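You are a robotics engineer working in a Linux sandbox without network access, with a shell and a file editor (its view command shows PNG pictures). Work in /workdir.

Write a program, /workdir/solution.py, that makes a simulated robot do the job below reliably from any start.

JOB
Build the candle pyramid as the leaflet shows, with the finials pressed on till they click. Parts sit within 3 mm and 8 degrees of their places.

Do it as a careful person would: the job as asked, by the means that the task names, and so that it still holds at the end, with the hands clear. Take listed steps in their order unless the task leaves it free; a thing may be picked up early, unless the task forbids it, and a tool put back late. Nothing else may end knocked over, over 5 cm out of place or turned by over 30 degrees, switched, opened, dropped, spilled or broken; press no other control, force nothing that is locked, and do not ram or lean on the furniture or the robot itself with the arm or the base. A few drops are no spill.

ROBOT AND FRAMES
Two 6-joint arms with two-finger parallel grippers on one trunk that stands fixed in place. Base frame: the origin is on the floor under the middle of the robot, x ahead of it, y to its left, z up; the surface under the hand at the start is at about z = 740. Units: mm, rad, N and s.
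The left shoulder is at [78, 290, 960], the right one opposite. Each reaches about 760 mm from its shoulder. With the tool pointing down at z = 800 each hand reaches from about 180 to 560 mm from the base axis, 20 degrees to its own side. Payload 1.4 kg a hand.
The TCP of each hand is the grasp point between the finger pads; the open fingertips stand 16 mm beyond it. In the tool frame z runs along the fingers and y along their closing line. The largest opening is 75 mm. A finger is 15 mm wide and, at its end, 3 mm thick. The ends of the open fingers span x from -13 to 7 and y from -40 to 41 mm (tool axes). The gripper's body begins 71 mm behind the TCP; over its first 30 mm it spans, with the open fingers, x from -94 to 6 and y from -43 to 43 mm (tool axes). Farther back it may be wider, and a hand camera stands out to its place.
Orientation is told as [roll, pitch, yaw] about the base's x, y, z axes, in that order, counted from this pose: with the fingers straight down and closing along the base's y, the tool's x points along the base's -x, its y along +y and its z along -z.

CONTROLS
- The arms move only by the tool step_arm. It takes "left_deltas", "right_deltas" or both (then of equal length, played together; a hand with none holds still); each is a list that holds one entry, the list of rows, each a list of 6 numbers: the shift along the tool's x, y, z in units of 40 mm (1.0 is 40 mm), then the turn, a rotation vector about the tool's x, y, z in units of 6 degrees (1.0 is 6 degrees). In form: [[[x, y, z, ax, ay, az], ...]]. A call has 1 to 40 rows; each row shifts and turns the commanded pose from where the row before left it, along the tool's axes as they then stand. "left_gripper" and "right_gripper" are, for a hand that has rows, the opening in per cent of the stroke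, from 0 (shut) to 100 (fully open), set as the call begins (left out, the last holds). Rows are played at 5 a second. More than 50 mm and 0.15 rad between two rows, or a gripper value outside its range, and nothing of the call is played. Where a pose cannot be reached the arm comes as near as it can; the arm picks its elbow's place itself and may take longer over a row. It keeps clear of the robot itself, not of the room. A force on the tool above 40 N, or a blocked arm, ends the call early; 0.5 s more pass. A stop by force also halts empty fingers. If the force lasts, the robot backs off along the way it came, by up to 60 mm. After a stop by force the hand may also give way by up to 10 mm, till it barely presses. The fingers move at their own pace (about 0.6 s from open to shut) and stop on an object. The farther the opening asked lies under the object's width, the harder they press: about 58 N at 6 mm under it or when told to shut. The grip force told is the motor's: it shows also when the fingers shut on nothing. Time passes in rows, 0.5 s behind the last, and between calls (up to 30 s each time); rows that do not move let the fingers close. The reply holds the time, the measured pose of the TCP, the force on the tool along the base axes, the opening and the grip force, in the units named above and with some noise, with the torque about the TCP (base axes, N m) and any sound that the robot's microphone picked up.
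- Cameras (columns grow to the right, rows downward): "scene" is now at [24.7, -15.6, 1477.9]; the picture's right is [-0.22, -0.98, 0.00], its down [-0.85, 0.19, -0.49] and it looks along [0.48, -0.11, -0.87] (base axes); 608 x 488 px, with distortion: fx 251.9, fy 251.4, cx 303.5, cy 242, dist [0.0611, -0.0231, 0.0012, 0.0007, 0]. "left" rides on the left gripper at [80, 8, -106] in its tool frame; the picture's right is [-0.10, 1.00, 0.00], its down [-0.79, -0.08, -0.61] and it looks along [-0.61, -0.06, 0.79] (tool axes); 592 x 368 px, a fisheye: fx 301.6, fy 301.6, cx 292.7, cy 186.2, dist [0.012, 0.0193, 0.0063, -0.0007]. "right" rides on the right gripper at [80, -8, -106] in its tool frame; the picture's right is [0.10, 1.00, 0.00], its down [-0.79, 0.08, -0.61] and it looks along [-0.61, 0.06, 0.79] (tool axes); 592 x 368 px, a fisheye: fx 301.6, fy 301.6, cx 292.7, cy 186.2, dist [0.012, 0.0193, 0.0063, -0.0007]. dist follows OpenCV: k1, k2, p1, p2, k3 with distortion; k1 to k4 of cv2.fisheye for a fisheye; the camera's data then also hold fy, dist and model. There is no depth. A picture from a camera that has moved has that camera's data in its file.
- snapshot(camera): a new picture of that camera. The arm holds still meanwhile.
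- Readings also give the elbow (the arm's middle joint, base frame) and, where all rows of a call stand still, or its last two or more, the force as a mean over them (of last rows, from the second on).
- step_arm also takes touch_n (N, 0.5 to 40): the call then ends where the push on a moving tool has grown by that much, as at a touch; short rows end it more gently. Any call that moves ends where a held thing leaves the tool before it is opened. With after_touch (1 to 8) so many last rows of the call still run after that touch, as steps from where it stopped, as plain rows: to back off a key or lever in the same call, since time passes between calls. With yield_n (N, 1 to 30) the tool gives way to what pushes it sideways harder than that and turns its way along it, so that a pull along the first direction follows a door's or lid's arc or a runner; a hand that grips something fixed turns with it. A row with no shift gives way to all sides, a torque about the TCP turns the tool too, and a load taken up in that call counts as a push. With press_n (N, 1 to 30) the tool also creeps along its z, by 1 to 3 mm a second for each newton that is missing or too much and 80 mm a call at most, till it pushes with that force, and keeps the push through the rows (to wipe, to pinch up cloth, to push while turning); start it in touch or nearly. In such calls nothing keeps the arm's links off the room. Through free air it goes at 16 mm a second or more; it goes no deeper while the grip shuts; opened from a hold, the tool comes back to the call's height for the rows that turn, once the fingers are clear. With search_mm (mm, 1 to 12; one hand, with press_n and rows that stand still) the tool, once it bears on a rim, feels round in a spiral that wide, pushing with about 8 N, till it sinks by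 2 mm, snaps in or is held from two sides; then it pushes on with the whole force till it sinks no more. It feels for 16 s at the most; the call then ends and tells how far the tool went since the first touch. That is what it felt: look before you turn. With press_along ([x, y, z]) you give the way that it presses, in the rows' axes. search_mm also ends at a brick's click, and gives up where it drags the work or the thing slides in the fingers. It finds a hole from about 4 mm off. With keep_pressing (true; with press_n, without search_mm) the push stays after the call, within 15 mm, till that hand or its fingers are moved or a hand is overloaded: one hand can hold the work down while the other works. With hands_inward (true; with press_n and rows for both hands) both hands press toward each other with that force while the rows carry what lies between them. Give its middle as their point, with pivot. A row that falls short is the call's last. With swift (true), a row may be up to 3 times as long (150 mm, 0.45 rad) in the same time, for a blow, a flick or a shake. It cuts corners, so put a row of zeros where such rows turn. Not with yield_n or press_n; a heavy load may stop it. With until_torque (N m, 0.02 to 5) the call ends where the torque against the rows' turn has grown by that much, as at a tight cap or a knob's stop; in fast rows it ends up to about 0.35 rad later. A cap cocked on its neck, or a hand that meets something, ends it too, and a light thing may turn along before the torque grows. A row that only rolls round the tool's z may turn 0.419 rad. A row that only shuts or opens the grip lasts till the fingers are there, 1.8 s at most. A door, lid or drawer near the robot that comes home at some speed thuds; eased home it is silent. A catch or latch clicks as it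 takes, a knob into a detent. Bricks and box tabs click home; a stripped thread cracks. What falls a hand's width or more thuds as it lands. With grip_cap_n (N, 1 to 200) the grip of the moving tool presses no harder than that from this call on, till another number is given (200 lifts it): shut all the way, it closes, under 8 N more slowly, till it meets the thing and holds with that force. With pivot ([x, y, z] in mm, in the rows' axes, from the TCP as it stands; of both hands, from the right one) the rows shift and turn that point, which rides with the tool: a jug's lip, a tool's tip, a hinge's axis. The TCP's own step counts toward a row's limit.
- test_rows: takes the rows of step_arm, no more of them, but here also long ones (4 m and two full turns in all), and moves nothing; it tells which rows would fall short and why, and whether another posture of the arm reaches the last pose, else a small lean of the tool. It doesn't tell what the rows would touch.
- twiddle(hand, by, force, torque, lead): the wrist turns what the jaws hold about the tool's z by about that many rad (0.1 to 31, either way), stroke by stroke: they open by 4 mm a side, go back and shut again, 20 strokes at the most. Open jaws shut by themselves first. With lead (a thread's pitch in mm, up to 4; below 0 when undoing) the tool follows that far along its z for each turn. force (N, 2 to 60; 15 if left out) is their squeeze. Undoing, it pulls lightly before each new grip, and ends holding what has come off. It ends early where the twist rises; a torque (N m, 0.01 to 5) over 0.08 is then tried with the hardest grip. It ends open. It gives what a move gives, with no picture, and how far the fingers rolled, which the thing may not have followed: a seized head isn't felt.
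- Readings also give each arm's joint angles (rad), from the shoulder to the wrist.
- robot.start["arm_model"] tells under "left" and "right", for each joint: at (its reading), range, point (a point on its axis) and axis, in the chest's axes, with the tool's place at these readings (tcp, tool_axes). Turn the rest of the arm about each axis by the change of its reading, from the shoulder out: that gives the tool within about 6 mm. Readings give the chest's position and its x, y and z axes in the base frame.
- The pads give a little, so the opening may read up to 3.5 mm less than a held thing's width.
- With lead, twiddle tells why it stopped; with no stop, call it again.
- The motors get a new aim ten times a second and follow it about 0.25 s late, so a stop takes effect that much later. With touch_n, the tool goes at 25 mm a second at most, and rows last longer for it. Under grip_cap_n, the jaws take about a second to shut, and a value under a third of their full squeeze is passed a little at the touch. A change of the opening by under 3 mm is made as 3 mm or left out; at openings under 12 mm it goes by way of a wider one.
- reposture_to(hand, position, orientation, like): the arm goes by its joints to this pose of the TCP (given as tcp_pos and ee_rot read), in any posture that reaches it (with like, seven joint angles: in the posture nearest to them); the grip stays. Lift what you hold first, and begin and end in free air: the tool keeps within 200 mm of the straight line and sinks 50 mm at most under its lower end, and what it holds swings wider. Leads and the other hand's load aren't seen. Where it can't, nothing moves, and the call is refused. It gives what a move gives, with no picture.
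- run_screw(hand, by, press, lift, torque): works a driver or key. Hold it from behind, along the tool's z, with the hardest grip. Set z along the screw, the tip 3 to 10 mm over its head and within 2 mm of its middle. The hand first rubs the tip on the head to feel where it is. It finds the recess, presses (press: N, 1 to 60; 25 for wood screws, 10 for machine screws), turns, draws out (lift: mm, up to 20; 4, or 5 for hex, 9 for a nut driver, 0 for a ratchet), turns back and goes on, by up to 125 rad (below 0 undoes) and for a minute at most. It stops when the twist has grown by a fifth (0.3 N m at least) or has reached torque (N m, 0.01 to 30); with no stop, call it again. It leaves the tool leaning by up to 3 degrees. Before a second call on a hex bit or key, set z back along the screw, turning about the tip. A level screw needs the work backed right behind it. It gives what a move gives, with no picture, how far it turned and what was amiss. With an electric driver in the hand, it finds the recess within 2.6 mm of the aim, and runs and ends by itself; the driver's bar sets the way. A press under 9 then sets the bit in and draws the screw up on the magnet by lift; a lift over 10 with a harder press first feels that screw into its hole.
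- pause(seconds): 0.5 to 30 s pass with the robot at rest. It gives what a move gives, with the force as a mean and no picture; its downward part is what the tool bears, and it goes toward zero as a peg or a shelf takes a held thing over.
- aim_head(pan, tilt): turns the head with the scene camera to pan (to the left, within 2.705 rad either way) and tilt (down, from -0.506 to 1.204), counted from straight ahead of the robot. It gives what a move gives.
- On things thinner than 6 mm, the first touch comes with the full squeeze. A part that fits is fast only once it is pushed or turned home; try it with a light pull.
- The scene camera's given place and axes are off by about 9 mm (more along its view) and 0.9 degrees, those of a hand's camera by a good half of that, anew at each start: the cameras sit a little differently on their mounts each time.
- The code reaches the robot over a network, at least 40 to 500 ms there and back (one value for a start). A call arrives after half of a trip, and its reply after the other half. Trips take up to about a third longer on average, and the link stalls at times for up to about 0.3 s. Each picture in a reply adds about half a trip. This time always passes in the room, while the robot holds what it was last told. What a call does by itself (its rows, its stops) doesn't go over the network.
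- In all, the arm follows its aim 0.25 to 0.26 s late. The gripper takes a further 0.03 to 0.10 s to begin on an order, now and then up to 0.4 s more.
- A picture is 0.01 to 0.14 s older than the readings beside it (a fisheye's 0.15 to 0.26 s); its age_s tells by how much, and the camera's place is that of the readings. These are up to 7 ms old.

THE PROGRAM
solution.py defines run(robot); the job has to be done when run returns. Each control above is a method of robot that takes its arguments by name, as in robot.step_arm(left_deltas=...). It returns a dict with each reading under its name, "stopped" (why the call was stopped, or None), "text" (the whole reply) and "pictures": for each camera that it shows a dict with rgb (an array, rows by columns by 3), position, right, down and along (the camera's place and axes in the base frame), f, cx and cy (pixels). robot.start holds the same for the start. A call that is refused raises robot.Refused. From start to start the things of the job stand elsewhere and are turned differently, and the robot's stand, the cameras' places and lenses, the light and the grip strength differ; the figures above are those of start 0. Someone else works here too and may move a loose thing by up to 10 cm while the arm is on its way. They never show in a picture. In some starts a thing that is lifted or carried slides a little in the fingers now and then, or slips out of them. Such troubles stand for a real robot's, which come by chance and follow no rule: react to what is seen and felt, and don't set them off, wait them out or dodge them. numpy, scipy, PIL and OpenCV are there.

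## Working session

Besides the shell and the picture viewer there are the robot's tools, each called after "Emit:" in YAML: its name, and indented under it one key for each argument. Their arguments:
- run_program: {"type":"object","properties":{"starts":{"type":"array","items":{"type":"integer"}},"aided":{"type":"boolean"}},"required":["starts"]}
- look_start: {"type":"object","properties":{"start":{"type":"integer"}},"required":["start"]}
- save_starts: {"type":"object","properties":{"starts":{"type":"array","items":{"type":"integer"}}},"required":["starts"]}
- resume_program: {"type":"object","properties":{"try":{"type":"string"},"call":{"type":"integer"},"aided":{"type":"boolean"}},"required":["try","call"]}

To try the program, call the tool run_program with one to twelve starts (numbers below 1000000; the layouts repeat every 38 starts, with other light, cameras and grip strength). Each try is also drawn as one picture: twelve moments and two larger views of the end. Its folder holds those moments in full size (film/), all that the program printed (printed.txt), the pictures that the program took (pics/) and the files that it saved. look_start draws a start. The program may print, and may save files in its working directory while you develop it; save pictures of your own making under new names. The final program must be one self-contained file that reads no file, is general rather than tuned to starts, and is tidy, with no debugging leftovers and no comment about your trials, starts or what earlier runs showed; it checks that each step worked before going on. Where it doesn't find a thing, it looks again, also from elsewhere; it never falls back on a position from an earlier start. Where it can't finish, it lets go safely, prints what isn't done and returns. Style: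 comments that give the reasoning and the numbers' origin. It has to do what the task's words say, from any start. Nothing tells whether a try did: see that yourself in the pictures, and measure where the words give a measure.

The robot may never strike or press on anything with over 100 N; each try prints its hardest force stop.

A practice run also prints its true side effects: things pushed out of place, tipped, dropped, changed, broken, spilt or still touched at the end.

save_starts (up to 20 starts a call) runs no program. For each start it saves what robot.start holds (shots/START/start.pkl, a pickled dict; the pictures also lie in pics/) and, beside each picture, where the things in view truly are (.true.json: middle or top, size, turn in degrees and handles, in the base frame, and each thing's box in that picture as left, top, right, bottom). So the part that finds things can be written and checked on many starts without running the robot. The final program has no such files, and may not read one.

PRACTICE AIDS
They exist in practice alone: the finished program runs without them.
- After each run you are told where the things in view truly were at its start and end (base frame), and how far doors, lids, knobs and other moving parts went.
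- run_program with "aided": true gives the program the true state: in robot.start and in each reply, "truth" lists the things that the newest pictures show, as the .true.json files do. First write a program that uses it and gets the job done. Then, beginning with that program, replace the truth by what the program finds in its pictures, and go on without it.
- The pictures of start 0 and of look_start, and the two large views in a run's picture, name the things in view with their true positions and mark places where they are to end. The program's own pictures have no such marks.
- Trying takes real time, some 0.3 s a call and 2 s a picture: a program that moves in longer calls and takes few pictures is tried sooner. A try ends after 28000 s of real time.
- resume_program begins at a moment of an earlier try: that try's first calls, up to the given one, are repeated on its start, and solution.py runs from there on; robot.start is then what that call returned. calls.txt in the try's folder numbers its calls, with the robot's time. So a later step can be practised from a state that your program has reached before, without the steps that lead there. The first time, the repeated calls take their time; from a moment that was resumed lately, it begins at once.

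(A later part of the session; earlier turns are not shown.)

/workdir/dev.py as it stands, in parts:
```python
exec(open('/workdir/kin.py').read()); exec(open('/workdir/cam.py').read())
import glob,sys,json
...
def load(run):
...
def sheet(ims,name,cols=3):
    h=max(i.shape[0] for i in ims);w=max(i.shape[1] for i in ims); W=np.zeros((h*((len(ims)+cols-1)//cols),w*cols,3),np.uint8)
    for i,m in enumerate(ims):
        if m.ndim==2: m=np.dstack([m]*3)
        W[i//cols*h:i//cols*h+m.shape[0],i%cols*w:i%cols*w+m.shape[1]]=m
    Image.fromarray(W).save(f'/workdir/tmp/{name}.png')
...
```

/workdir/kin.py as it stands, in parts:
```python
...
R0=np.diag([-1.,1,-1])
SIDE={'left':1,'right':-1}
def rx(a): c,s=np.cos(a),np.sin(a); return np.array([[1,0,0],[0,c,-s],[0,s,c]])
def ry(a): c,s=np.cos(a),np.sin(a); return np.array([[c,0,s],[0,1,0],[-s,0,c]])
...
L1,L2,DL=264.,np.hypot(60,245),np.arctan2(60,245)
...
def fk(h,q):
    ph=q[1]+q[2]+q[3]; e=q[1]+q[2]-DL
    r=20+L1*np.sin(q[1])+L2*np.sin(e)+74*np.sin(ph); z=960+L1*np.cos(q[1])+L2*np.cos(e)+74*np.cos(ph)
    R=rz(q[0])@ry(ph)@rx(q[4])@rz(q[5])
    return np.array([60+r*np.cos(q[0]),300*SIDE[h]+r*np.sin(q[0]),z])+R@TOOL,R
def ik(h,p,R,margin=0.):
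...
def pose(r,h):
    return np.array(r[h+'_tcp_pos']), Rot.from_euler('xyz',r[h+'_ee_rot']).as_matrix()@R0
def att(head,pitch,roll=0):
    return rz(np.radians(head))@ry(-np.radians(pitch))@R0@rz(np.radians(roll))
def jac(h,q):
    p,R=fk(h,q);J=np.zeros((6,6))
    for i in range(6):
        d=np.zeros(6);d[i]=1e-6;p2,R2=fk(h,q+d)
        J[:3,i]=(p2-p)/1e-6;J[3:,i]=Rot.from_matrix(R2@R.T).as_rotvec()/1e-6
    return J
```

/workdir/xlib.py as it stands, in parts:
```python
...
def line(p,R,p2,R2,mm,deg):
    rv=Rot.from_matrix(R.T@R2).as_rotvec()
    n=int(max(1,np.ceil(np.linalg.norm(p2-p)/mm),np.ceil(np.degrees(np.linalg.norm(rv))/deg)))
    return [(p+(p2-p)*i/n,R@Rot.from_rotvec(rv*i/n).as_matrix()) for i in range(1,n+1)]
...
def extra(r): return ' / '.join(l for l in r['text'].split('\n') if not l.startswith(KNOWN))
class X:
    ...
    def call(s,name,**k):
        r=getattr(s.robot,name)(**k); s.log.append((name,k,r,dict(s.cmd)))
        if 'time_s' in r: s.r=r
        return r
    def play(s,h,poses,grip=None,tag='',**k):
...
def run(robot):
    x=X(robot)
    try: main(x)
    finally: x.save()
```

```bash
cd /workdir; cat > a6.py <<'E'
from dev import *
for run in('008_start10','007_start10','006_start8'):
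    log,cs=load(run); h='right'; D=[];T=[];Q=[]
    for n,k,r,cmd in log:
        if n in('step_arm',) and h+'_deltas' in k:
            q=ik(h,*pose(r,h),-.2); qc=ik(h,*cmd[h])
            if q is None: continue
            D.append(qc-q); T.append(-jac(h,q).T@np.r_[np.array(r[h+'_wrist_force'])/1000,r[h+'_ft_torque']]);Q.append(q)
    D=np.array(D);T=np.array(T); kp=np.array([80,80,80,10,10,10])
    np.set_printoptions(precision=1)
    for i in range(0,len(D),{'008':4,'007':6,'006':2}[run[:3]]): print(i,D[i]*1000,T[i]/kp*1000,(T[i]/kp-D[i])*1000)
E
python3 a6.py
```

```text
0 [  8.7  27.5 -32.8 -25.5   3.9 -30.1] [   1.9  -20.3  -51.6 -338.3   -1.5   -3. ] [  -6.8  -47.9  -18.8 -312.9   -5.4   27.2]
4 [  8.6  33.4   1.5 -14.   19.6  16.9] [ 2.6 22.9 16.4 21.9  0.  11.5] [ -6.  -10.4  14.8  35.9 -19.5  -5.4]
8 [  9.1  18.   14.1 -27.1  21.3  18.9] [   5.7   -0.7  -17.7 -151.8   -9.8   21.2] [  -3.4  -18.7  -31.8 -124.7  -31.     2.2]
12 [ 10.9  20.6   5.4 -14.1  19.8  16.1] [  9.1  19.6  14.6  22.  -19.6  17.9] [ -1.9  -1.    9.2  36.1 -39.4   1.8]
16 [  9.8  20.8  11.3 -18.2  19.3  15.1] [ 4.1 14.3  8.1 -5.4 -3.9 12.8] [ -5.7  -6.5  -3.2  12.9 -23.2  -2.3]
20 [  9.8  19.5  17.8 -23.4  18.   19.7] [ 11.9  24.2  21.7  59.6 -28.1  22. ] [  2.1   4.7   3.9  83.  -46.1   2.2]
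24 [ 10.6  15.   14.  -18.   21.1  19.5] [  6.2   0.2 -10.9 -97.7  -9.5  18.2] [ -4.4 -14.8 -24.9 -79.7 -30.6  -1.3]
28 [  7.4  16.6  18.3 -23.   19.   19.3] [  3.    9.7   4.4 -17.   -2.   15.7] [ -4.4  -6.9 -13.9   6.  -21.   -3.7]
32 [  6.   17.7   8.3 -19.2  18.7  17.9] [  4.1   9.2   2.9 -26.6  -4.8  13.4] [ -1.8  -8.5  -5.5  -7.4 -23.5  -4.5]
36 [  3.9  15.   22.9 -23.9  22.6  13.3] [  8.4  18.1  15.2  34.7 -14.2  14.9] [  4.5   3.1  -7.7  58.5 -36.8   1.7]
40 [  4.3  22.1  30.8 -34.7  26.   20.3] [  8.4  15.5   9.9   1.  -17.6  16.5] [  4.1  -6.6 -20.9  35.7 -43.6  -3.8]
44 [  2.1  21.1  24.5 -33.4  25.5  18.1] [ 10.4   6.4  -5.  -77.6 -21.7  16.1] [  8.3 -14.7 -29.5 -44.3 -47.3  -2. ]
48 [  6.6  24.   17.2 -27.   26.3  20.5] [  6.2   9.1  -1.9 -65.5  -9.4  17.8] [ -0.4 -14.8 -19.2 -38.5 -35.7  -2.7]
52 [  6.5  27.7  12.7 -29.1  29.1  22.3] [  6.1   9.3  -2.  -71.3  -8.1  14.3] [ -0.4 -18.4 -14.7 -42.2 -37.2  -8. ]
56 [  2.8  23.9  27.1 -30.   22.   18. ] [  1.7  14.3   5.4 -28.9   5.   11.4] [ -1.1  -9.5 -21.7   1.1 -16.9  -6.6]
60 [  1.6  27.6  15.7 -24.3  20.9  12.1] [ 4.  20.8 17.1 37.5 -4.4 14.6] [  2.4  -6.8   1.5  61.7 -25.3   2.5]
64 [  0.8  23.1  15.1 -22.4  18.2  12.3] [ 12.9  16.9   5.3 -44.1 -27.9  17.4] [ 12.1  -6.2  -9.8 -21.7 -46.1   5.2]
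68 [  3.5  25.3   7.6 -16.8  24.4  15.8] [  5.5   9.2  -4.4 -85.7  -5.4  12.7] [  2.  -16.1 -12.  -68.9 -29.8  -3.1]
72 [ 0.3 30.7 -3.4 -9.3 22.2 12.8] [  3.1   9.   -1.5 -63.8  -3.6  15.6] [  2.8 -21.7   1.9 -54.6 -25.8   2.7]
76 [ -8.4   8.1 -14.9   8.8   1.4  -4. ] [  1.1  -0.1  -6.  -50.   -1.8  -0.1] [  9.5  -8.2   8.9 -58.8  -3.2   3.9]
80 [-10.8   9.6 -22.7  17.2   0.8  -5.3] [   2.6  -16.1  -25.9 -132.4   -5.1    4.4] [  13.4  -25.7   -3.2 -149.5   -5.9    9.7]
0 [-10.7 -21.5  26.8 -39.  -31.  -37.2] [  1.   15.3  38.6 177.5   8.8  -3.1] [ 11.7  36.8  11.8 216.6  39.8  34.1]
6 [-11.6 -17.2  18.1 -22.9 -20.7 -15.9] [  1.6   5.6  23.9 125.9  -0.8   0.2] [ 13.2  22.8   5.7 148.8  19.8  16.1]
12 [ -7.8  -9.   13.8 -20.2  14.   11.6] [  0.5  12.3  30.7 152.1  37.2 -28.6] [  8.3  21.3  16.9 172.3  23.2 -40.2]
18 [  7.5  22.8  13.8 -19.9  16.6   9.4] [ 6.6 21.3 17.2 36.4 -8.  12. ] [ -1.   -1.6   3.4  56.3 -24.6   2.6]
24 [  0.3  21.8  14.7 -19.8  17.2  11. ] [ 0.1 14.2 10.5 13.7  6.   3.7] [ -0.2  -7.6  -4.2  33.4 -11.2  -7.3]
30 [ -9.1  20.3  18.  -23.6  15.2  10.6] [ -7.2   9.9   4.4 -16.9  26.6  -1.4] [  1.9 -10.4 -13.6   6.8  11.4 -12.1]
36 [  0.2  20.9  17.  -23.1  16.2   8.1] [ 4.  16.4  9.5 -4.5 -4.8  6.7] [  3.8  -4.4  -7.4  18.7 -21.   -1.3]
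42 [ 11.9  19.8  18.3 -23.4  15.8   6.9] [  6.5  15.    8.1  -7.4 -11.3   9.4] [ -5.4  -4.8 -10.2  16.  -27.    2.5]
48 [ -7.7  23.6  14.1 -20.1  16.    7.2] [ -2.9  13.1   2.9 -38.4  16.7   3.2] [  4.8 -10.5 -11.2 -18.3   0.7  -4. ]
54 [ -7.9  19.   16.2 -19.5  15.2   7.6] [ -7.9  14.7   1.1 -58.8  32.8   0.2] [  0.1  -4.3 -15.1 -39.3  17.6  -7.4]
60 [ -7.2 -10.   16.8 -18.2  15.4   8.3] [ -7.8  21.6  36.4 184.9  31.2  -4.4] [ -0.6  31.6  19.7 203.1  15.8 -12.7]
66 [ -7.2 -26.9   3.  -10.6  14.5   8.3] [ -5.2  16.7  50.1 308.   22.6   1. ] [  2.   43.6  47.1 318.6   8.1  -7.2]
72 [-7.5  0.8  1.9 -9.1 14.5  7.9] [   0.4  -13.5  -29.1 -166.6    6.2    4.3] [   7.9  -14.4  -31.  -157.4   -8.3   -3.6]
78 [ -7.6  -4.6   3.4 -10.3  13.4   7.8] [-1.6  4.8  8.1 38.3 11.8  3.1] [ 6.   9.4  4.6 48.6 -1.7 -4.7]
84 [-8.1 -3.5 18.7 -9.4 14.   7.1] [ -3.3  19.   28.9 138.7  20.8   3.9] [  4.8  22.4  10.2 148.1   6.8  -3.2]
90 [ -7.9  -5.8  -4.5 -12.5  12.2   7.3] [   1.9  -13.5  -23.1 -123.     1.5   12.5] [   9.8   -7.7  -18.5 -110.4  -10.7    5.2]
96 [ -7.3  -4.8  -3.7 -10.3  13.4   8.5] [  -4.9  -18.5  -37.6 -213.3   20.6    2.7] [   2.4  -13.7  -34.  -203.     7.2   -5.8]
102 [ -7.7  -5.2  21.5 -12.5  12.4   8.1] [ -1.6  14.6  23.4 117.   10.6   3.8] [  6.1  19.8   1.9 129.5  -1.8  -4.3]
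108 [-8.1 -3.9 17.6 -8.8 13.1  7.1] [ -6.9  11.   25.1 141.4  26.8  -0.5] [  1.2  14.9   7.5 150.3  13.8  -7.7]
114 [ -7.7  -4.  -12.   13.5  13.1   7.5] [  -6.4  -20.6  -31.9 -150.2   25.3    2.3] [   1.3  -16.5  -19.9 -163.7   12.2   -5.1]
120 [ -6.6  -5.3  -3.7 -12.5  14.    7.3] [  -3.4  -15.2  -27.3 -145.2   15.2    8.3] [   3.2   -9.9  -23.6 -132.7    1.1    1. ]
126 [ -7.2  -4.4  -6.4 -27.7  12.7   8.2] [ -10.7  -18.2  -25.3 -127.2   38.5   -1.6] [ -3.5 -13.8 -18.9 -99.5  25.8  -9.8]
132 [-7.  -5.3 -4.2  1.1 13.7  7. ] [  -1.4  -12.   -22.7 -124.     8.5    8.5] [   5.6   -6.7  -18.5 -125.1   -5.2    1.6]
138 [-7.3 -4.9 -3.5 16.9 13.8  8. ] [ -4.7 -14.  -21.3 -94.8  24.2   3.8] [   2.6   -9.1  -17.8 -111.8   10.4   -4.2]
144 [ -6.8  -5.4  -4.  -27.1  21.8   7.3] [   3.3  -16.8  -31.8 -179.5   -0.9    6.3] [  10.1  -11.5  -27.8 -152.4  -22.7   -1. ]
150 [ -7.9  -4.9  -5.2 -20.3  12.8   7.3] [   3.9  -21.5  -35.3 -186.9   -2.7   11.4] [  11.8  -16.6  -30.2 -166.6  -15.5    4.2]
156 [ -7.   -5.   -4.6 -20.8 -17.9   8.1] [  -6.   -19.6  -35.  -191.7    6.7   -0.3] [   1.   -14.5  -30.3 -170.8   24.5   -8.4]
162 [ -7.6  -4.3  -5.6 -20.  -14.4   7.6] [  -1.5  -19.1  -29.1 -150.1   -7.7    2.8] [   6.   -14.8  -23.5 -130.1    6.7   -4.8]
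168 [ -6.9  -4.2  -5.5 -17.8  21.7   8.2] [ -6.3  -0.4  -4.8 -41.5  24.1   1.8] [  0.6   3.9   0.7 -23.7   2.4  -6.5]
174 [ -6.9  -4.4  -5.  -17.4 -16.7   8.3] [  0.1  -2.9  -7.1 -48.7 -13.8   6.3] [  7.    1.6  -2.1 -31.3   2.8  -2. ]
180 [ -7.5  -4.4  -4.4 -18.3 -14.2  17.8] [ -4.7  -9.9 -15.7 -86.8   0.4   9.6] [  2.8  -5.5 -11.3 -68.5  14.6  -8.2]
186 [ -8.3  -4.1  -5.8 -17.3 -15.9 -15.3] [  -0.4  -15.   -27.2 -153.1   -6.8   -4.4] [   7.8  -10.9  -21.4 -135.7    9.1   10.9]
192 [ -7.4  -4.8  -3.8 -19.4 -14.6 -14.7] [  -2.8  -15.3  -25.5 -135.6    4.6  -11.6] [   4.6  -10.4  -21.7 -116.2   19.2    3.1]
198 [ -7.5  -3.4  -6.  -16.9 -14.9  15.7] [  0.1  -7.   -5.7 -22.2  -6.2   6.7] [ 7.6 -3.6  0.3 -5.3  8.7 -9. ]
204 [ -6.9  -3.4  -7.2 -14.4 -13.2  21.3] [-4.9  0.5  1.6  1.2 -0.1  7.5] [  2.    3.9   8.9  15.6  13.1 -13.8]
0 [ -8.4 -21.1  16.5 -24.3 -24.3 -28.6] [ -1.9   6.5  28.8 146.9   4.3 -13.8] [  6.5  27.7  12.3 171.2  28.6  14.8]
2 [ -7.7 -26.   22.9 -47.7 -36.5   9.8] [ -3.9  11.3  34.8 184.5   2.1 -22.5] [  3.8  37.3  11.8 232.2  38.7 -32.3]
4 [ -8.6   6.6 -10.6 -36.5 -27.6  33.4] [  -8.1  -21.7  -45.  -236.6    9.7   44.8] [   0.5  -28.3  -34.4 -200.1   37.3   11.4]
6 [  4.8  17.8 -18.4  25.2  25.8 -24.7] [  10.   -14.8  -42.1 -224.8   -4.4   -3.8] [   5.3  -32.5  -23.7 -250.   -30.2   20.9]
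8 [ -3.   22.4 -34.3  33.8 -23.1 -27. ] [   9.4  -31.9  -54.  -314.6   -4.9  -31.9] [  12.4  -54.2  -19.8 -348.5   18.2   -5. ]
10 [  0.7 -11.9   4.2  22.4 -30.  -30.8] [ -1.5  -3.6  -3.6  -4.8 -19.5  -0.1] [ -2.3   8.4  -7.8 -27.2  10.5  30.6]
12 [ -3.5 -39.   24.9 -29.5 -28.8 -43.5] [ -7.2  18.3  48.2 293.8  11.9 -20. ] [ -3.7  57.2  23.4 323.3  40.7  23.5]
14 [ -4.7 -36.3  23.8  26.7 -25.4 -41.3] [  9.4   8.2  38.7 274.9 -12.6 -13.2] [ 14.1  44.5  14.9 248.1  12.8  28.1]
16 [ -4.5 -30.7  -6.4  -6.2 -28.9 -46.8] [ -5.3  -4.7  11.9 119.1  10.2 -10. ] [ -0.8  26.   18.3 125.3  39.1  36.8]
18 [  3.6 -26.8  19.7 -36.4  29.4 -23.9] [ -1.4  13.6  39.4 223.9  14.5 -37.8] [ -5.   40.4  19.7 260.3 -14.9 -13.9]
20 [  3.5 -31.3  18.2 -28.9  40.6  44.3] [ -6.5   8.2  33.5 193.5   9.1  -3.7] [-10.   39.5  15.4 222.4 -31.5 -48. ]
22 [ -5.7  13.9  13.6 -23.  -37.4  22.1] [-0.6 17.1 12.8 -5.6  0.7  3.8] [  5.1   3.2  -0.8  17.4  38.2 -18.3]
24 [  5.7 -31.7  11.7 -20.5 -21.2 -42.3] [  0.6  14.6  44.4 272.6 -15.4  27.2] [ -5.1  46.3  32.7 293.1   5.8  69.5]
```

```bash
cd /workdir; cat > exp.py <<'E'
def main(x):
    go,snap,goj=x.go,x.snap,x.goj
    h='right'
    band=np.array([10,24,14,24,20,17])/1000; rng=np.random.default_rng(0)
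    goj(h,[430,-110,940],(35,20),grip=30)
    q0=ik(h,*x.cmd[h]); J=jac(h,q0); dz=np.linalg.solve(J,[0,0,-1,0,0,0]); print('dz',dz*1000)
    sg=np.array([1,1,1,-1,1,1]); f=sg*band; x.quiet=True
    def repo():
        p,R=x.cmd[h]; t=x.r['time_s']
        r=x.call('reposture_to',hand=h,position=[float(v) for v in p],orientation=[float(v) for v in Rot.from_matrix(R@R0).as_euler('xyz')],like=x.r[h+'_joint angles'])
        print('repo',(ik(h,*pose(r,h))-q0)*1000,r['time_s']-t,extra(r))
    A=.012;n=2
    path=[-f-sg*A,-f-sg*A,f*.8-sg*A]+[f-sg*A*(1-(i+1)/n) for i in range(n)]
    for k in range(24):
        r=x.play(h,[fk(h,q0+d) for d in path]); print((ik(h,*pose(r,h))-q0)*1000,r[h+'_tcp_pos'])
        if k>=15: repo()
    for d in(.004,.004,.0014,.0014,.0014,.0004,.0004,.0004,.0004):
        r=x.call('step_arm',right_deltas=[[[0,d,0,0,0,0]]*20]); print(d,r[h+'_tcp_pos'])
E
cat kin.py xlib.py exp.py > solution.py
```

```text
(no output)
```

Emit:
run_program:
  starts: [10]
  aided: true

```text
start 10: the program ran to its end; ended at 93 s after 43 calls; force stops 0; side effects: none; picture: runs/009_start10/film.png
truly, at the start (base frame, mm): pyramid base middle [445.0, 10.0, 755.0], turned -90.0 degrees; maple turntable middle [366.0, -201.0, 753.0], turned -82.0 degrees; cherry crown middle [518.0, -202.0, 752.0], turned -105.0 degrees; fan shaft middle [258.0, -134.0, 825.0], turned -90.0 degrees; vane wheel middle [480.0, 217.0, 763.0], turned -175.0 degrees; maple pillar middle [312.0, 277.0, 822.0], turned -90.0 degrees; turned tree middle [203.0, 185.0, 767.0], turned -162.0 degrees; red candle middle [258.0, 277.0, 780.0], turned -90.0 degrees; maple pillar middle [312.0, 229.0, 822.0], turned -90.0 degrees; turned tree middle [201.0, -294.0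, 767.0], turned 13.0 degrees; red candle middle [258.0, 229.0, 780.0], turned -90.0 degrees; maple pillar middle [312.0, 181.0, 822.0], turned -90.0 degrees; turned tree middle [320.0, 10.0, 767.0], turned -176.0 degrees; red candle middle [258.0, 181.0, 780.0], turned -90.0 degrees; maple pillar middle [312.0, 133.0, 822.0], turned -90.0 degrees; turned tree middle [299.0, -118.0, 767.0], turned -137.0 degrees
truly, at the end (base frame, mm): pyramid base middle [445.0, 10.0, 755.0], turned -90.0 degrees; maple turntable middle [366.0, -201.0, 753.0], turned -82.0 degrees; cherry crown middle [518.0, -202.0, 752.0], turned -105.0 degrees; fan shaft middle [258.0, -134.0, 825.0], turned -90.0 degrees; vane wheel middle [480.0, 217.0, 763.0], turned -175.0 degrees; maple pillar middle [312.0, 277.0, 822.0], turned -90.0 degrees; turned tree middle [203.0, 185.0, 767.0], turned -162.0 degrees; red candle middle [258.0, 277.0, 780.0], turned -90.0 degrees; maple pillar middle [312.0, 229.0, 822.0], turned -90.0 degrees; turned tree middle [201.0, -294.0, 767.0], turned 13.0 degrees; red candle middle [258.0, 229.0, 780.0], turned -90.0 degrees; maple pillar middle [312.0, 181.0, 822.0], turned -90.0 degrees; turned tree middle [320.0, 10.0, 767.0], turned -176.0 degrees; red candle middle [258.0, 181.0, 780.0], turned -90.0 degrees; maple pillar middle [312.0, 133.0, 822.0], turned -90.0 degrees; turned tree middle [299.0, -118.0, 767.0], turned -137.0 degrees
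1 r goq [ 430. -110.  940.] -> [418.2, -114.1, 943.5] [ -0.5 -18.4  33.4] [-9.2, -3.5, -1.2] 23.0 0.1 
dz [-0.    0.34  3.5  -3.84 -0.   -0.  ]
[-2.56  1.51  4.35  3.62 -2.32 -4.88] [428.6, -111.7, 938.0]
[-1.   -0.47  9.41 -8.78 -0.69  0.8 ] [429.8, -110.4, 937.8]
[ 1.67  1.9   5.72 -0.32 -1.2  -0.79] [428.3, -109.9, 937.6]
[-0.06  0.7   5.74 -1.14 -1.37 -0.44] [428.8, -110.4, 938.1]
[3.34 8.27 4.02 1.71 1.59 4.26] [427.9, -109.6, 935.5]
[ 2.83  6.91 -2.94  2.83  2.5   4.1 ] [429.5, -109.2, 938.0]
[ 0.16  8.28 -1.92 -2.92 -2.56 -0.14] [430.7, -109.1, 937.4]
[-0.21  5.15 -3.26  5.31 -0.49  1.21] [429.5, -110.2, 938.7]
[ 2.03  4.51  1.47 -2.9   0.07  4.46] [429.7, -109.0, 937.9]
[-1.12  8.93  0.66  4.6   0.14  0.03] [428.9, -111.1, 936.1]
[-0.67  6.69 -7.48  5.68  1.74  2.77] [430.6, -110.2, 939.3]
[ 0.48 10.73 -9.57  5.75  1.72  1.88] [430.8, -109.6, 938.3]
[-0.82  9.09 -3.32 -1.05  3.01  0.76] [431.2, -110.3, 937.4]
[-1.95  7.47 -3.2   1.89 -0.2   2.45] [430.5, -110.5, 937.9]
[ 1.29  5.57 -4.69 -1.09  2.09  5.79] [431.0, -109.0, 939.2]
[-1.73  4.75 -5.6  -1.21  0.81  3.04] [431.8, -109.9, 939.8]
repo [-0.75  5.28 -3.09 -2.4   2.08  5.75] 0.8999999999999986 
[ 0.67  2.35 -2.11 -0.56  2.85  2.39] [430.6, -109.8, 939.7]
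repo [ 1.07  1.15  3.91 -7.46  3.41  4.75] 0.8999999999999986 
[ 3.29  2.12  2.63 -0.28  5.05  6.52] [429.0, -109.6, 938.4]
repo [ 2.94  1.72  3.1  -2.29  4.36  8.16] 0.8999999999999986 
[ 2.62  4.08 -0.47  0.62 -0.94  1.19] [429.3, -108.9, 938.5]
repo [ 3.23  2.65  1.43 -4.15  1.06  2.91] 0.8999999999999986 
[-0.83  2.9   1.77 -1.5  -0.55  2.71] [429.9, -110.2, 938.4]
repo [ 0.01  2.55  2.46 -3.21  2.26  5.44] 0.9000000000000057 
[ 0.31  6.27 -0.9   4.43  2.72  3.47] [429.2, -110.6, 937.6]
repo [ 0.34  6.25 -0.86  4.37  3.06  4.45] 0.8999999999999986 
[ 0.44  2.13 -1.51  2.45  0.21  4.84] [429.6, -109.8, 939.5]
repo [0.94 1.07 0.18 0.46 2.91 7.26] 0.8999999999999986 
[-0.22  1.46 -1.24  2.21 -2.5  -2.33] [429.7, -109.9, 939.7]
repo [ 0.49  1.54 -1.33  1.91 -0.28 -1.65] 0.8999999999999986 
[ 2.45  2.26 -0.41 -1.89  0.79  2.17] [430.0, -108.9, 939.3]
repo [ 2.07  1.48  1.81 -5.39  1.08  3.79] 0.8999999999999986 
0.004 [428.9, -106.4, 939.1]
0.004 [426.1, -102.4, 938.4]
0.0014 [425.6, -100.9, 938.3]
0.0014 [424.4, -99.3, 938.0]
0.0014 [423.2, -98.6, 937.0]
0.0004 [423.2, -98.6, 937.0]
0.0004 [423.2, -98.6, 937.0]
0.0004 [423.2, -98.6, 937.0]
0.0004 [423.2, -98.6, 937.0]
```

```bash
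cd /workdir; head -30 runs/009*/printed.txt
```

```text
1 r goq [ 430. -110.  940.] -> [418.2, -114.1, 943.5] [ -0.5 -18.4  33.4] [-9.2, -3.5, -1.2] 23.0 0.1 
dz [-0.    0.34  3.5  -3.84 -0.   -0.  ]
[-2.56  1.51  4.35  3.62 -2.32 -4.88] [428.6, -111.7, 938.0]
[-1.   -0.47  9.41 -8.78 -0.69  0.8 ] [429.8, -110.4, 937.8]
[ 1.67  1.9   5.72 -0.32 -1.2  -0.79] [428.3, -109.9, 937.6]
[-0.06  0.7   5.74 -1.14 -1.37 -0.44] [428.8, -110.4, 938.1]
[3.34 8.27 4.02 1.71 1.59 4.26] [427.9, -109.6, 935.5]
[ 2.83  6.91 -2.94  2.83  2.5   4.1 ] [429.5, -109.2, 938.0]
[ 0.16  8.28 -1.92 -2.92 -2.56 -0.14] [430.7, -109.1, 937.4]
[-0.21  5.15 -3.26  5.31 -0.49  1.21] [429.5, -110.2, 938.7]
[ 2.03  4.51  1.47 -2.9   0.07  4.46] [429.7, -109.0, 937.9]
[-1.12  8.93  0.66  4.6   0.14  0.03] [428.9, -111.1, 936.1]
[-0.67  6.69 -7.48  5.68  1.74  2.77] [430.6, -110.2, 939.3]
[ 0.48 10.73 -9.57  5.75  1.72  1.88] [430.8, -109.6, 938.3]
[-0.82  9.09 -3.32 -1.05  3.01  0.76] [431.2, -110.3, 937.4]
[-1.95  7.47 -3.2   1.89 -0.2   2.45] [430.5, -110.5, 937.9]
[ 1.29  5.57 -4.69 -1.09  2.09  5.79] [431.0, -109.0, 939.2]
[-1.73  4.75 -5.6  -1.21  0.81  3.04] [431.8, -109.9, 939.8]
repo [-0.75  5.28 -3.09 -2.4   2.08  5.75] 0.8999999999999986 
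[ 0.67  2.35 -2.11 -0.56  2.85  2.39] [430.6, -109.8, 939.7]
repo [ 1.07  1.15  3.91 -7.46  3.41  4.75] 0.8999999999999986 
[ 3.29  2.12  2.63 -0.28  5.05  6.52] [429.0, -109.6, 938.4]
repo [ 2.94  1.72  3.1  -2.29  4.36  8.16] 0.8999999999999986 
[ 2.62  4.08 -0.47  0.62 -0.94  1.19] [429.3, -108.9, 938.5]
repo [ 3.23  2.65  1.43 -4.15  1.06  2.91] 0.8999999999999986 
[-0.83  2.9   1.77 -1.5  -0.55  2.71] [429.9, -110.2, 938.4]
repo [ 0.01  2.55  2.46 -3.21  2.26  5.44] 0.9000000000000057 
[ 0.31  6.27 -0.9   4.43  2.72  3.47] [429.2, -110.6, 937.6]
repo [ 0.34  6.25 -0.86  4.37  3.06  4.45] 0.8999999999999986 
[ 0.44  2.13 -1.51  2.45  0.21  4.84] [429.6, -109.8, 939.5]
```

```bash
cd /workdir; cat > xlib2.py <<'E'
def grav(h,q):
    ph=q[1]+q[2]+q[3]; e=q[1]+q[2]-DL
    R=ry(ph)@rx(q[4]); g=R@[0,0,80]
    r4=74*np.sin(ph)+g[0]; r3=r4+L2*np.sin(e); r2=r3+L1*np.sin(q[1])
    t5=np.cross(g,[0,0,-1])@ry(ph)[:,0]
    return np.array([0,(r2-350)/400,(r3-250)/250,r4/150,t5/80,0])
BAND=np.array([10,22,14,24,20,18])/1000
class A:
    def __init__(s,x,h,cal):
        s.x=x;s.h=h;s.X=cal[h]; s.des=ik(h,*x.cmd[h]); s.s=np.zeros(6)
    def true(s,q=None):
        if q is None: q=ik(s.h,*pose(s.x.r,s.h),-.2)
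        X=s.X;p,R=fk(s.h,q+np.radians(X['off']+X['g']*grav(s.h,q)+X['bl']*s.s)); return p+X['sh'],R
    def inv(s,p,R):
        X=s.X;q=ik(s.h,p-X['sh'],R,-.1); assert q is not None,(p,R)
        return q-np.radians(X['off']+X['g']*grav(s.h,q))
    def follow(s,qs,**k):
        P=[s.x.cmd[s.h]]
        for q in qs:
            d=q-s.des; s.s=np.clip(s.s+d/.003,-1,1); s.des=q
            P+=line(*P[-1],*fk(s.h,q+BAND*np.clip(d/.001,-1,1)-np.radians(s.X['bl'])*s.s),45,8)
        s.x.quiet=True; r=s.x.play(s.h,P[1:],**k); assert r is not None
        print(len(s.x.log)-1,s.h[0],'at',s.true()[0],'err',s.true()[0]-s.true(s.des-np.radians(s.X['bl'])*s.s)[0],r[s.h+'_wrist_force'],r[s.h+'_opening'],r[s.h+'_finger_force'],r['stopped'] or '')
        return r
    def lin(s,p,R=None,mm=12,**k):
        ss=s.s;s.s=0;p0,Ra=s.true(s.des);s.s=ss
        return s.follow([s.inv(*a) for a in line(p0,Ra,np.array(p,float),Ra if R is None else R,mm,5)],**k)
    def jnt(s,p,R,**k):
        q=s.inv(np.array(p,float),R); n=int(max(np.abs(q-s.des).max()/.1,np.linalg.norm(s.true(s.des)[0]-p)/25))+1
        return s.follow([s.des+(q-s.des)*(i+1)/n for i in range(n)],**k)
    def grip(s,mm,**k): return s.follow([s.des]*3,grip=mm/.75,**k)
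def mount(h):
    s=SIDE[h]; U,_,V=np.linalg.svd(np.array([[-.0975*s,-.7878,-.6081],[.9952,-.0772*s,-.0596*s],[0,-.611,.7916]])); return np.array([80,8.*s,-106]),U@V
E
cat > exp.py <<'E'
def main(x):
    cal=pickle.load(open('/workdir/tmp/cal_start10.pkl','rb')); snap=x.snap
    L,R=A(x,'left',cal),A(x,'right',cal)
    def view(a,P,head,pitch,dist,ang=17):
        Rr=att(head,pitch); an=np.radians(ang)
        a.jnt(np.array(P)-Rr@(np.array([80,0,-106])+dist*np.array([-np.sin(an),0,np.cos(an)])),Rr); x.call('pause',seconds=.5); snap(a.h)
    def show(a,o,P,head,pitch,op,dz,dist=170):
        sd=SIDE[a.h]; Rr=att(head,pitch)
        a.jnt([P[0],P[1],990],Rr,grip=op/.75); a.lin([P[0],P[1],P[2]+45],mm=20); x.call('pause',seconds=.5);snap(a.h); a.lin(P,mm=8);x.call('pause',seconds=.5);snap(a.h)
        a.grip(0); a.lin([P[0],P[1],P[2]+30],mm=6);a.lin([P[0],P[1],1000],mm=20)
        S=np.array([400,0,1030.]); a.jnt(S,att(-sd*50,pitch)); x.call('pause',seconds=.5);snap(a.h)
        for d in dz: view(o,S+[0,0,d],sd*50,70,dist)
        a.jnt(S,att(-sd*90,pitch+40)); x.call('pause',seconds=.5);snap(o.h)
        a.jnt(S,att(-sd*50,pitch)); o.jnt([330,-sd*200,1030],att(sd*20,40))
        a.jnt([P[0],P[1],1000],Rr);a.lin([P[0],P[1],P[2]+30],mm=20); a.lin(P,mm=5); a.grip(op);snap(a.h); a.lin([P[0],P[1],990],mm=15)
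    L.jnt([330,200,1030],att(-20,40))
    show(R,L,[366,-201,766],18,15,40,[-10],190)
    show(R,L,[320,10,768],50,15,40,[0])
    show(R,L,[518,-202,765],12,15,50,[-10],210)
    R.jnt([330,-200,1030],att(20,40))
    show(L,R,[480,217,782],-12,15,40,[-15],240)
    show(L,R,[258,133,803],-80,15,32,[-30])
    show(L,R,[312,133,865],0,15,36,[-20,-90])
    L.jnt([330,200,1030],att(-20,40))
    show(R,L,[258,-134,886],40,15,36,[-20,-120])
E
cat kin.py xlib.py xlib2.py exp.py > solution.py
```

```text
(no output)
```

Emit:
run_program:
  starts: [10]
  aided: true

```text
start 10: the program crashed; ended at 18 s after 11 calls; force stops 0; side effects: py table is still touched; picture: runs/010_start10/film.png
truly, at the start (base frame, mm): pyramid base middle [445.0, 10.0, 755.0], turned -90.0 degrees; maple turntable middle [366.0, -201.0, 753.0], turned -82.0 degrees; cherry crown middle [518.0, -202.0, 752.0], turned -105.0 degrees; fan shaft middle [258.0, -134.0, 825.0], turned -90.0 degrees; vane wheel middle [480.0, 217.0, 763.0], turned -175.0 degrees; maple pillar middle [312.0, 277.0, 822.0], turned -90.0 degrees; turned tree middle [203.0, 185.0, 767.0], turned -162.0 degrees; red candle middle [258.0, 277.0, 780.0], turned -90.0 degrees; maple pillar middle [312.0, 229.0, 822.0], turned -90.0 degrees; turned tree middle [201.0, -294.0, 767.0], turned 13.0 degrees; red candle middle [258.0, 229.0, 780.0], turned -90.0 degrees; maple pillar middle [312.0, 181.0, 822.0], turned -90.0 degrees; turned tree middle [320.0, 10.0, 767.0], turned -176.0 degrees; red candle middle [258.0, 181.0, 780.0], turned -90.0 degrees; maple pillar middle [312.0, 133.0, 822.0], turned -90.0 degrees; turned tree middle [299.0, -118.0, 767.0], turned -137.0 degrees
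truly, at the end (base frame, mm): pyramid base middle [445.0, 10.0, 755.0], turned -90.0 degrees; maple turntable middle [363.0, -201.0, 978.0], turned -81.0 degrees; cherry crown middle [518.0, -202.0, 752.0], turned -105.0 degrees; fan shaft middle [258.0, -134.0, 825.0], turned -90.0 degrees; vane wheel middle [480.0, 217.0, 763.0], turned -175.0 degrees; maple pillar middle [312.0, 277.0, 822.0], turned -90.0 degrees; turned tree middle [203.0, 185.0, 767.0], turned -162.0 degrees; red candle middle [258.0, 277.0, 780.0], turned -90.0 degrees; maple pillar middle [312.0, 229.0, 822.0], turned -90.0 degrees; turned tree middle [201.0, -294.0, 767.0], turned 13.0 degrees; red candle middle [258.0, 229.0, 780.0], turned -90.0 degrees; maple pillar middle [312.0, 181.0, 822.0], turned -90.0 degrees; turned tree middle [320.0, 10.0, 767.0], turned -176.0 degrees; red candle middle [258.0, 181.0, 780.0], turned -90.0 degrees; maple pillar middle [312.0, 133.0, 822.0], turned -90.0 degrees; turned tree middle [299.0, -118.0, 767.0], turned -137.0 degrees
1 l at [ 323.74  199.12 1032.11] err [-6.17 -0.93  2.18] [3.1, 0.1, 5.0] 74.9 0.0 
2 r at [ 365.14 -202.89  991.17] err [-0.79 -1.88  1.2 ] [7.4, 2.9, 3.9] 40.0 0.2 
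3 r at [ 361.38 -203.07  809.34] err [-4.53 -2.06 -1.62] [0.5, 0.5, 4.3] 40.0 0.0 
6 r at [ 362.9  -202.    767.58] err [-3.01 -0.99  1.63] [0.0, 0.6, 6.9] 40.0 0.1 
9 r at [ 365.19 -200.32  768.59] err [-0.71  0.69  2.63] [0.5, -0.2, 2.2] 16.6 54.6 
10 r at [ 361.97 -201.82  792.1 ] err [-3.93 -0.81 -3.86] [-0.4, 0.0, -5.7] 16.6 54.0 
11 r at [ 367.39 -199.86  993.2 ] err [ 1.45  1.14 -6.77] [-5.7, -2.9, -5.2] 16.6 54.1 
UNREACH right [ 392.38   -6.5  1028.14] 
Traceback (most recent call last):
  File "solution.py", line 91, in run
    try: main(x)
         ~~~~^^^
  File "solution.py", line 142, in main
    show(R,L,[366,-201,766],18,15,40,[-10],190)
    ~~~~^^^^^^^^^^^^^^^^^^^^^^^^^^^^^^^^^^^^^^^
  File "solution.py", line 136, in show
    S=np.array([400,0,1030.]); a.jnt(S,att(-sd*50,pitch)); x.call('pause',seconds=.5);snap(a.h)
                               ~~~~~^^^^^^^^^^^^^^^^^^^^^
  File "solution.py", line 122, in jnt
    return s.follow([s.des+(q-s.des)*(i+1)/n for i in range(n)],**k)
           ~~~~~~~~^^^^^^^^^^^^^^^^^^^^^^^^^^^^^^^^^^^^^^^^^^^^^^^^^
  File "solution.py", line 114, in follow
    s.x.quiet=True; r=s.x.play(s.h,P[1:],**k); assert r is not None
                                                      ^^^^^^^^^^^^^
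AssertionError
```

```bash
cd /workdir; head -70 runs/010*/printed.txt; cat > a5.py <<'E'
from dev import *
log,cs=load('010_start10')
sheet([c.rgb[::-1,::-1][:,100:500] for c in cs[:24]],'a',6)
sheet([c.rgb[::-1,::-1][:,100:500] for c in cs[24:]],'b',6)
E
python3 a5.py
```

```text
1 l at [ 323.74  199.12 1032.11] err [-6.17 -0.93  2.18] [3.1, 0.1, 5.0] 74.9 0.0 
2 r at [ 365.14 -202.89  991.17] err [-0.79 -1.88  1.2 ] [7.4, 2.9, 3.9] 40.0 0.2 
3 r at [ 361.38 -203.07  809.34] err [-4.53 -2.06 -1.62] [0.5, 0.5, 4.3] 40.0 0.0 
6 r at [ 362.9  -202.    767.58] err [-3.01 -0.99  1.63] [0.0, 0.6, 6.9] 40.0 0.1 
9 r at [ 365.19 -200.32  768.59] err [-0.71  0.69  2.63] [0.5, -0.2, 2.2] 16.6 54.6 
10 r at [ 361.97 -201.82  792.1 ] err [-3.93 -0.81 -3.86] [-0.4, 0.0, -5.7] 16.6 54.0 
11 r at [ 367.39 -199.86  993.2 ] err [ 1.45  1.14 -6.77] [-5.7, -2.9, -5.2] 16.6 54.1 
UNREACH right [ 392.38   -6.5  1028.14] 
Traceback (most recent call last):
  File "solution.py", line 91, in run
    try: main(x)
         ~~~~^^^
  File "solution.py", line 142, in main
    show(R,L,[366,-201,766],18,15,40,[-10],190)
    ~~~~^^^^^^^^^^^^^^^^^^^^^^^^^^^^^^^^^^^^^^^
  File "solution.py", line 136, in show
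    S=np.array([400,0,1030.]); a.jnt(S,att(-sd*50,pitch)); x.call('pause',seconds=.5);snap(a.h)
                               ~~~~~^^^^^^^^^^^^^^^^^^^^^
  File "solution.py", line 122, in jnt
    return s.follow([s.des+(q-s.des)*(i+1)/n for i in range(n)],**k)
           ~~~~~~~~^^^^^^^^^^^^^^^^^^^^^^^^^^^^^^^^^^^^^^^^^^^^^^^^^
  File "solution.py", line 114, in follow
    s.x.quiet=True; r=s.x.play(s.h,P[1:],**k); assert r is not None
                                                      ^^^^^^^^^^^^^
AssertionErrorTraceback (most recent call last):
  File "/workdir/a5.py", line 4, in <module>
    sheet([c.rgb[::-1,::-1][:,100:500] for c in cs[24:]],'b',6)
    ~~~~~^^^^^^^^^^^^^^^^^^^^^^^^^^^^^^^^^^^^^^^^^^^^^^^^^^^^^^
  File "/workdir/dev.py", line 14, in sheet
    h=max(i.shape[0] for i in ims);w=max(i.shape[1] for i in ims); W=np.zeros((h*((len(ims)+cols-1)//cols),w*cols,3),np.uint8)
ValueError: max() iterable argument is empty
```

View /workdir/tmp/a.png

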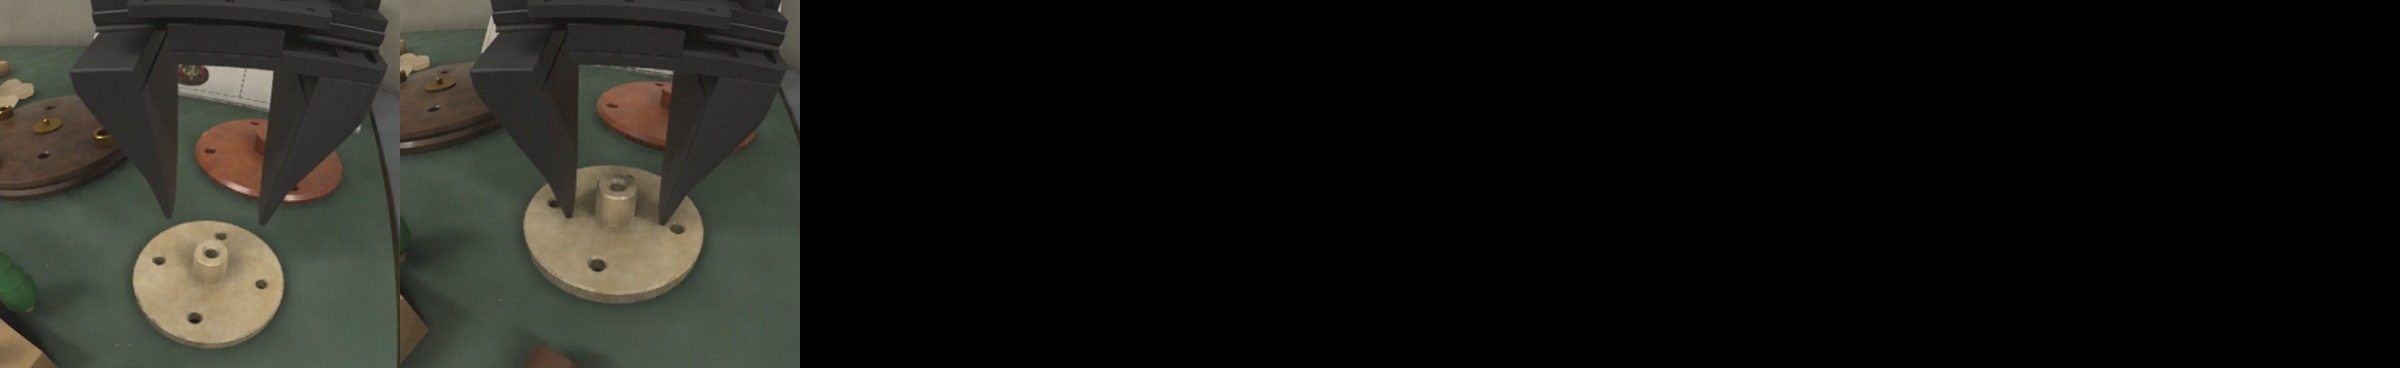

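```bash
cd /workdir; cat > mock.py <<'E'
import sys,pickle,json,runpy,os
exec(open('/workdir/kin.py').read())
class M:
    class Refused(Exception): pass
    def __init__(s,n):
        s.start=pickle.load(open(f'/workdir/shots/{n}/start.pkl','rb')); s.start['truth']=json.load(open(f'/workdir/shots/{n}/pics/000_scene.true.json'))['things']
        s.r=dict(s.start); s.c={h:pose(s.r,h) for h in SIDE}
    def rep(s):
        r=dict(s.r); r['text']=''
        for h in SIDE: r[h+'_tcp_pos']=list(s.c[h][0]); r[h+'_ee_rot']=list(Rot.from_matrix(s.c[h][1]@R0).as_euler('xyz'))
        return r
    def step_arm(s,**k):
        for h in SIDE:
            for row in k.get(h+'_deltas',[[]])[0]:
                p,R=s.c[h]; row=np.array(row); assert np.linalg.norm(row[:3])<1.25 and np.linalg.norm(row[3:])<1.43
                s.c[h]=p+R@row[:3]*40,R@Rot.from_rotvec(np.radians(row[3:]*6)).as_matrix()
        return s.rep()
    def __getattr__(s,n): return lambda **k:s.rep()
os.chdir('/workdir/tmp'); runpy.run_path('/workdir/solution.py')['run'](M(int(sys.argv[1]))); print('mock ok')
E
python3 - <<'E'
s=open('xlib2.py').read()
s=s.replace("        return s.follow([s.des+(q-s.des)*(i+1)/n for i in range(n)],**k)\n","""        r=s.follow([s.des+(q-s.des)*(i+1)/n for i in range(n)],**k); s.sync(); return r
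    def sync(s):
        p,R=s.x.cmd[s.h]; a=s.true()[0]
        s.x.call('reposture_to',hand=s.h,position=[float(v) for v in p],orientation=[float(v) for v in Rot.from_matrix(R@R0).as_euler('xyz')],like=s.x.r[s.h+'_joint angles']); print('  sync',s.true()[0]-a)
""")
open('xlib2.py','w').write(s)
s=open('exp.py').read()
s=s.replace("S=np.array([400,0,1030.])","S=np.array([400,-sd*20,985.])").replace("1000]","975]").replace("990]","970]").replace("sd*50,70,dist","sd*50,65,dist")
open('exp.py','w').write(s)
E
cat kin.py xlib.py xlib2.py exp.py > solution.py; python3 mock.py 10 2>&1 | tail -12
```

```text
  sync [0. 0. 0.]
242 r at [396.32  19.31 978.56] err [-3.63 -0.66 -6.41] [-0.9, -0.4, 0.2] 74.9 0.1 
  sync [0. 0. 0.]
244 l at [ 327.81  206.48 1037.91] err [-2.11  6.44  7.97] [0.1, 1.0, 0.3] 74.9 0.1 
  sync [0. 0. 0.]
246 r at [ 262.83 -136.47  976.82] err [ 4.88 -2.44  1.85] [-0.9, -0.4, 0.2] 74.9 0.1 
  sync [0. 0. 0.]
248 r at [ 258.2  -133.87  907.65] err [ 0.26  0.16 -8.32] [-0.9, -0.4, 0.2] 74.9 0.1 
249 r at [ 257.37 -134.57  877.83] err [-0.57 -0.54 -8.14] [-0.9, -0.4, 0.2] 74.9 0.1 
250 r at [ 257.94 -134.03  885.97] err [-0.  0. -0.] [-0.9, -0.4, 0.2] 74.9 0.1 
252 r at [ 256.04 -135.75  978.39] err [-1.9  -1.72  8.42] [-0.9, -0.4, 0.2] 74.9 0.1 
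mock ok
```

Emit:
run_program:
  starts: [10]
  aided: true

```text
start 10: the program crashed; ended at 26 s after 19 calls; force stops 0; side effects: none; picture: runs/011_start10/film.png
truly, at the start (base frame, mm): pyramid base middle [445.0, 10.0, 755.0], turned -90.0 degrees; maple turntable middle [366.0, -201.0, 753.0], turned -82.0 degrees; cherry crown middle [518.0, -202.0, 752.0], turned -105.0 degrees; fan shaft middle [258.0, -134.0, 825.0], turned -90.0 degrees; vane wheel middle [480.0, 217.0, 763.0], turned -175.0 degrees; maple pillar middle [312.0, 277.0, 822.0], turned -90.0 degrees; turned tree middle [203.0, 185.0, 767.0], turned -162.0 degrees; red candle middle [258.0, 277.0, 780.0], turned -90.0 degrees; maple pillar middle [312.0, 229.0, 822.0], turned -90.0 degrees; turned tree middle [201.0, -294.0, 767.0], turned 13.0 degrees; red candle middle [258.0, 229.0, 780.0], turned -90.0 degrees; maple pillar middle [312.0, 181.0, 822.0], turned -90.0 degrees; turned tree middle [320.0, 10.0, 767.0], turned -176.0 degrees; red candle middle [258.0, 181.0, 780.0], turned -90.0 degrees; maple pillar middle [312.0, 133.0, 822.0], turned -90.0 degrees; turned tree middle [299.0, -118.0, 767.0], turned -137.0 degrees
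truly, at the end (base frame, mm): pyramid base middle [445.0, 10.0, 755.0], turned -90.0 degrees; maple turntable middle [376.0, -142.0, 753.0], turned -81.0 degrees; cherry crown middle [518.0, -202.0, 752.0], turned -105.0 degrees; fan shaft middle [258.0, -134.0, 825.0], turned -90.0 degrees; vane wheel middle [480.0, 217.0, 763.0], turned -175.0 degrees; maple pillar middle [312.0, 277.0, 822.0], turned -90.0 degrees; turned tree middle [203.0, 185.0, 767.0], turned -162.0 degrees; red candle middle [258.0, 277.0, 780.0], turned -90.0 degrees; maple pillar middle [312.0, 229.0, 822.0], turned -90.0 degrees; turned tree middle [201.0, -294.0, 767.0], turned 13.0 degrees; red candle middle [258.0, 229.0, 780.0], turned -90.0 degrees; maple pillar middle [312.0, 181.0, 822.0], turned -90.0 degrees; turned tree middle [320.0, 10.0, 767.0], turned -176.0 degrees; red candle middle [258.0, 181.0, 780.0], turned -90.0 degrees; maple pillar middle [312.0, 133.0, 822.0], turned -90.0 degrees; turned tree middle [299.0, -118.0, 767.0], turned -137.0 degrees
 [7.8, 3.2, 4.1] 40.0 0.2 
  sync [2.82 0.2  0.25]
5 r at [ 360.48 -202.88  807.85] err [-5.44 -1.87 -3.1 ] [-0.3, 0.4, 2.9] 40.0 0.1 
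8 r at [ 363.19 -201.32  767.05] err [-2.72 -0.31  1.09] [0.4, -0.3, 7.4] 40.0 0.1 
11 r at [ 364.38 -200.63  766.91] err [-1.52  0.38  0.95] [-0.3, 1.2, 1.9] 0.0 41.9 
12 r at [ 362.97 -201.13  793.33] err [-2.93 -0.12 -2.62] [-1.2, 0.5, -5.6] 0.0 41.3 
13 r at [ 368.48 -199.73  972.37] err [ 2.55  1.27 -2.6 ] [-0.2, 0.2, -4.8] 0.0 41.9 
14 r at [396.2   22.32 982.18] err [-3.75  2.35 -2.79] [-11.5, -10.9, -8.2] 0.0 41.6 
  sync [-0.29 -0.67  2.44]
18 l at [ 360.29   65.64 1024.96] err [-2.22  0.99 -4.14] [-0.6, 1.4, 5.2] 74.9 0.1 
Traceback (most recent call last):
  File "solution.py", line 91, in run
    try: main(x)
         ~~~~^^^
  File "solution.py", line 145, in main
    show(R,L,[366,-201,766],18,15,40,[-10],190)
    ~~~~^^^^^^^^^^^^^^^^^^^^^^^^^^^^^^^^^^^^^^^
  File "solution.py", line 140, in show
    for d in dz: view(o,S+[0,0,d],sd*50,65,dist)
                 ~~~~^^^^^^^^^^^^^^^^^^^^^^^^^^^
  File "solution.py", line 134, in view
    a.jnt(np.array(P)-Rr@(np.array([80,0,-106])+dist*np.array([-np.sin(an),0,np.cos(an)])),Rr); x.call('pause',seconds=.5); snap(a.h)
    ~~~~~^^^^^^^^^^^^^^^^^^^^^^^^^^^^^^^^^^^^^^^^^^^^^^^^^^^^^^^^^^^^^^^^^^^^^^^^^^^^^^^^^^^^^
  File "solution.py", line 122, in jnt
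    r=s.follow([s.des+(q-s.des)*(i+1)/n for i in range(n)],**k); s.sync(); return r
                                                                 ~~~~~~^^
  File "solution.py", line 125, in sync
    s.x.call('reposture_to',hand=s.h,position=[float(v) for v in p],orientation=[float(v) for v in Rot.from_matrix(R@R0).as_euler('xyz')],like=s.x.r[s.h+'_joint angles']); print('  sync',s.true()[0]-a)
    ~~~~~~~~^^^^^^^^^^^^^^^^^^^^^^^^^^^^^^^^^^^^^^^^^^^^^^^^^^^^^^^^^^^^^^^^^^^^^^^^^^^^^^^^^^^^^^^^^^^^^^^^^^^^^^^^^^^^^^^^^^^^^^^^^^^^^^^^^^^^^^^^^^^^^^^^^^^^^^^^^^^^^^
  File "solution.py", line 57, in call
    r=getattr(s.robot,name)(**k); s.log.append((name,k,r,dict(s.cmd)))
Refused: it found no way there; nothing moved
```

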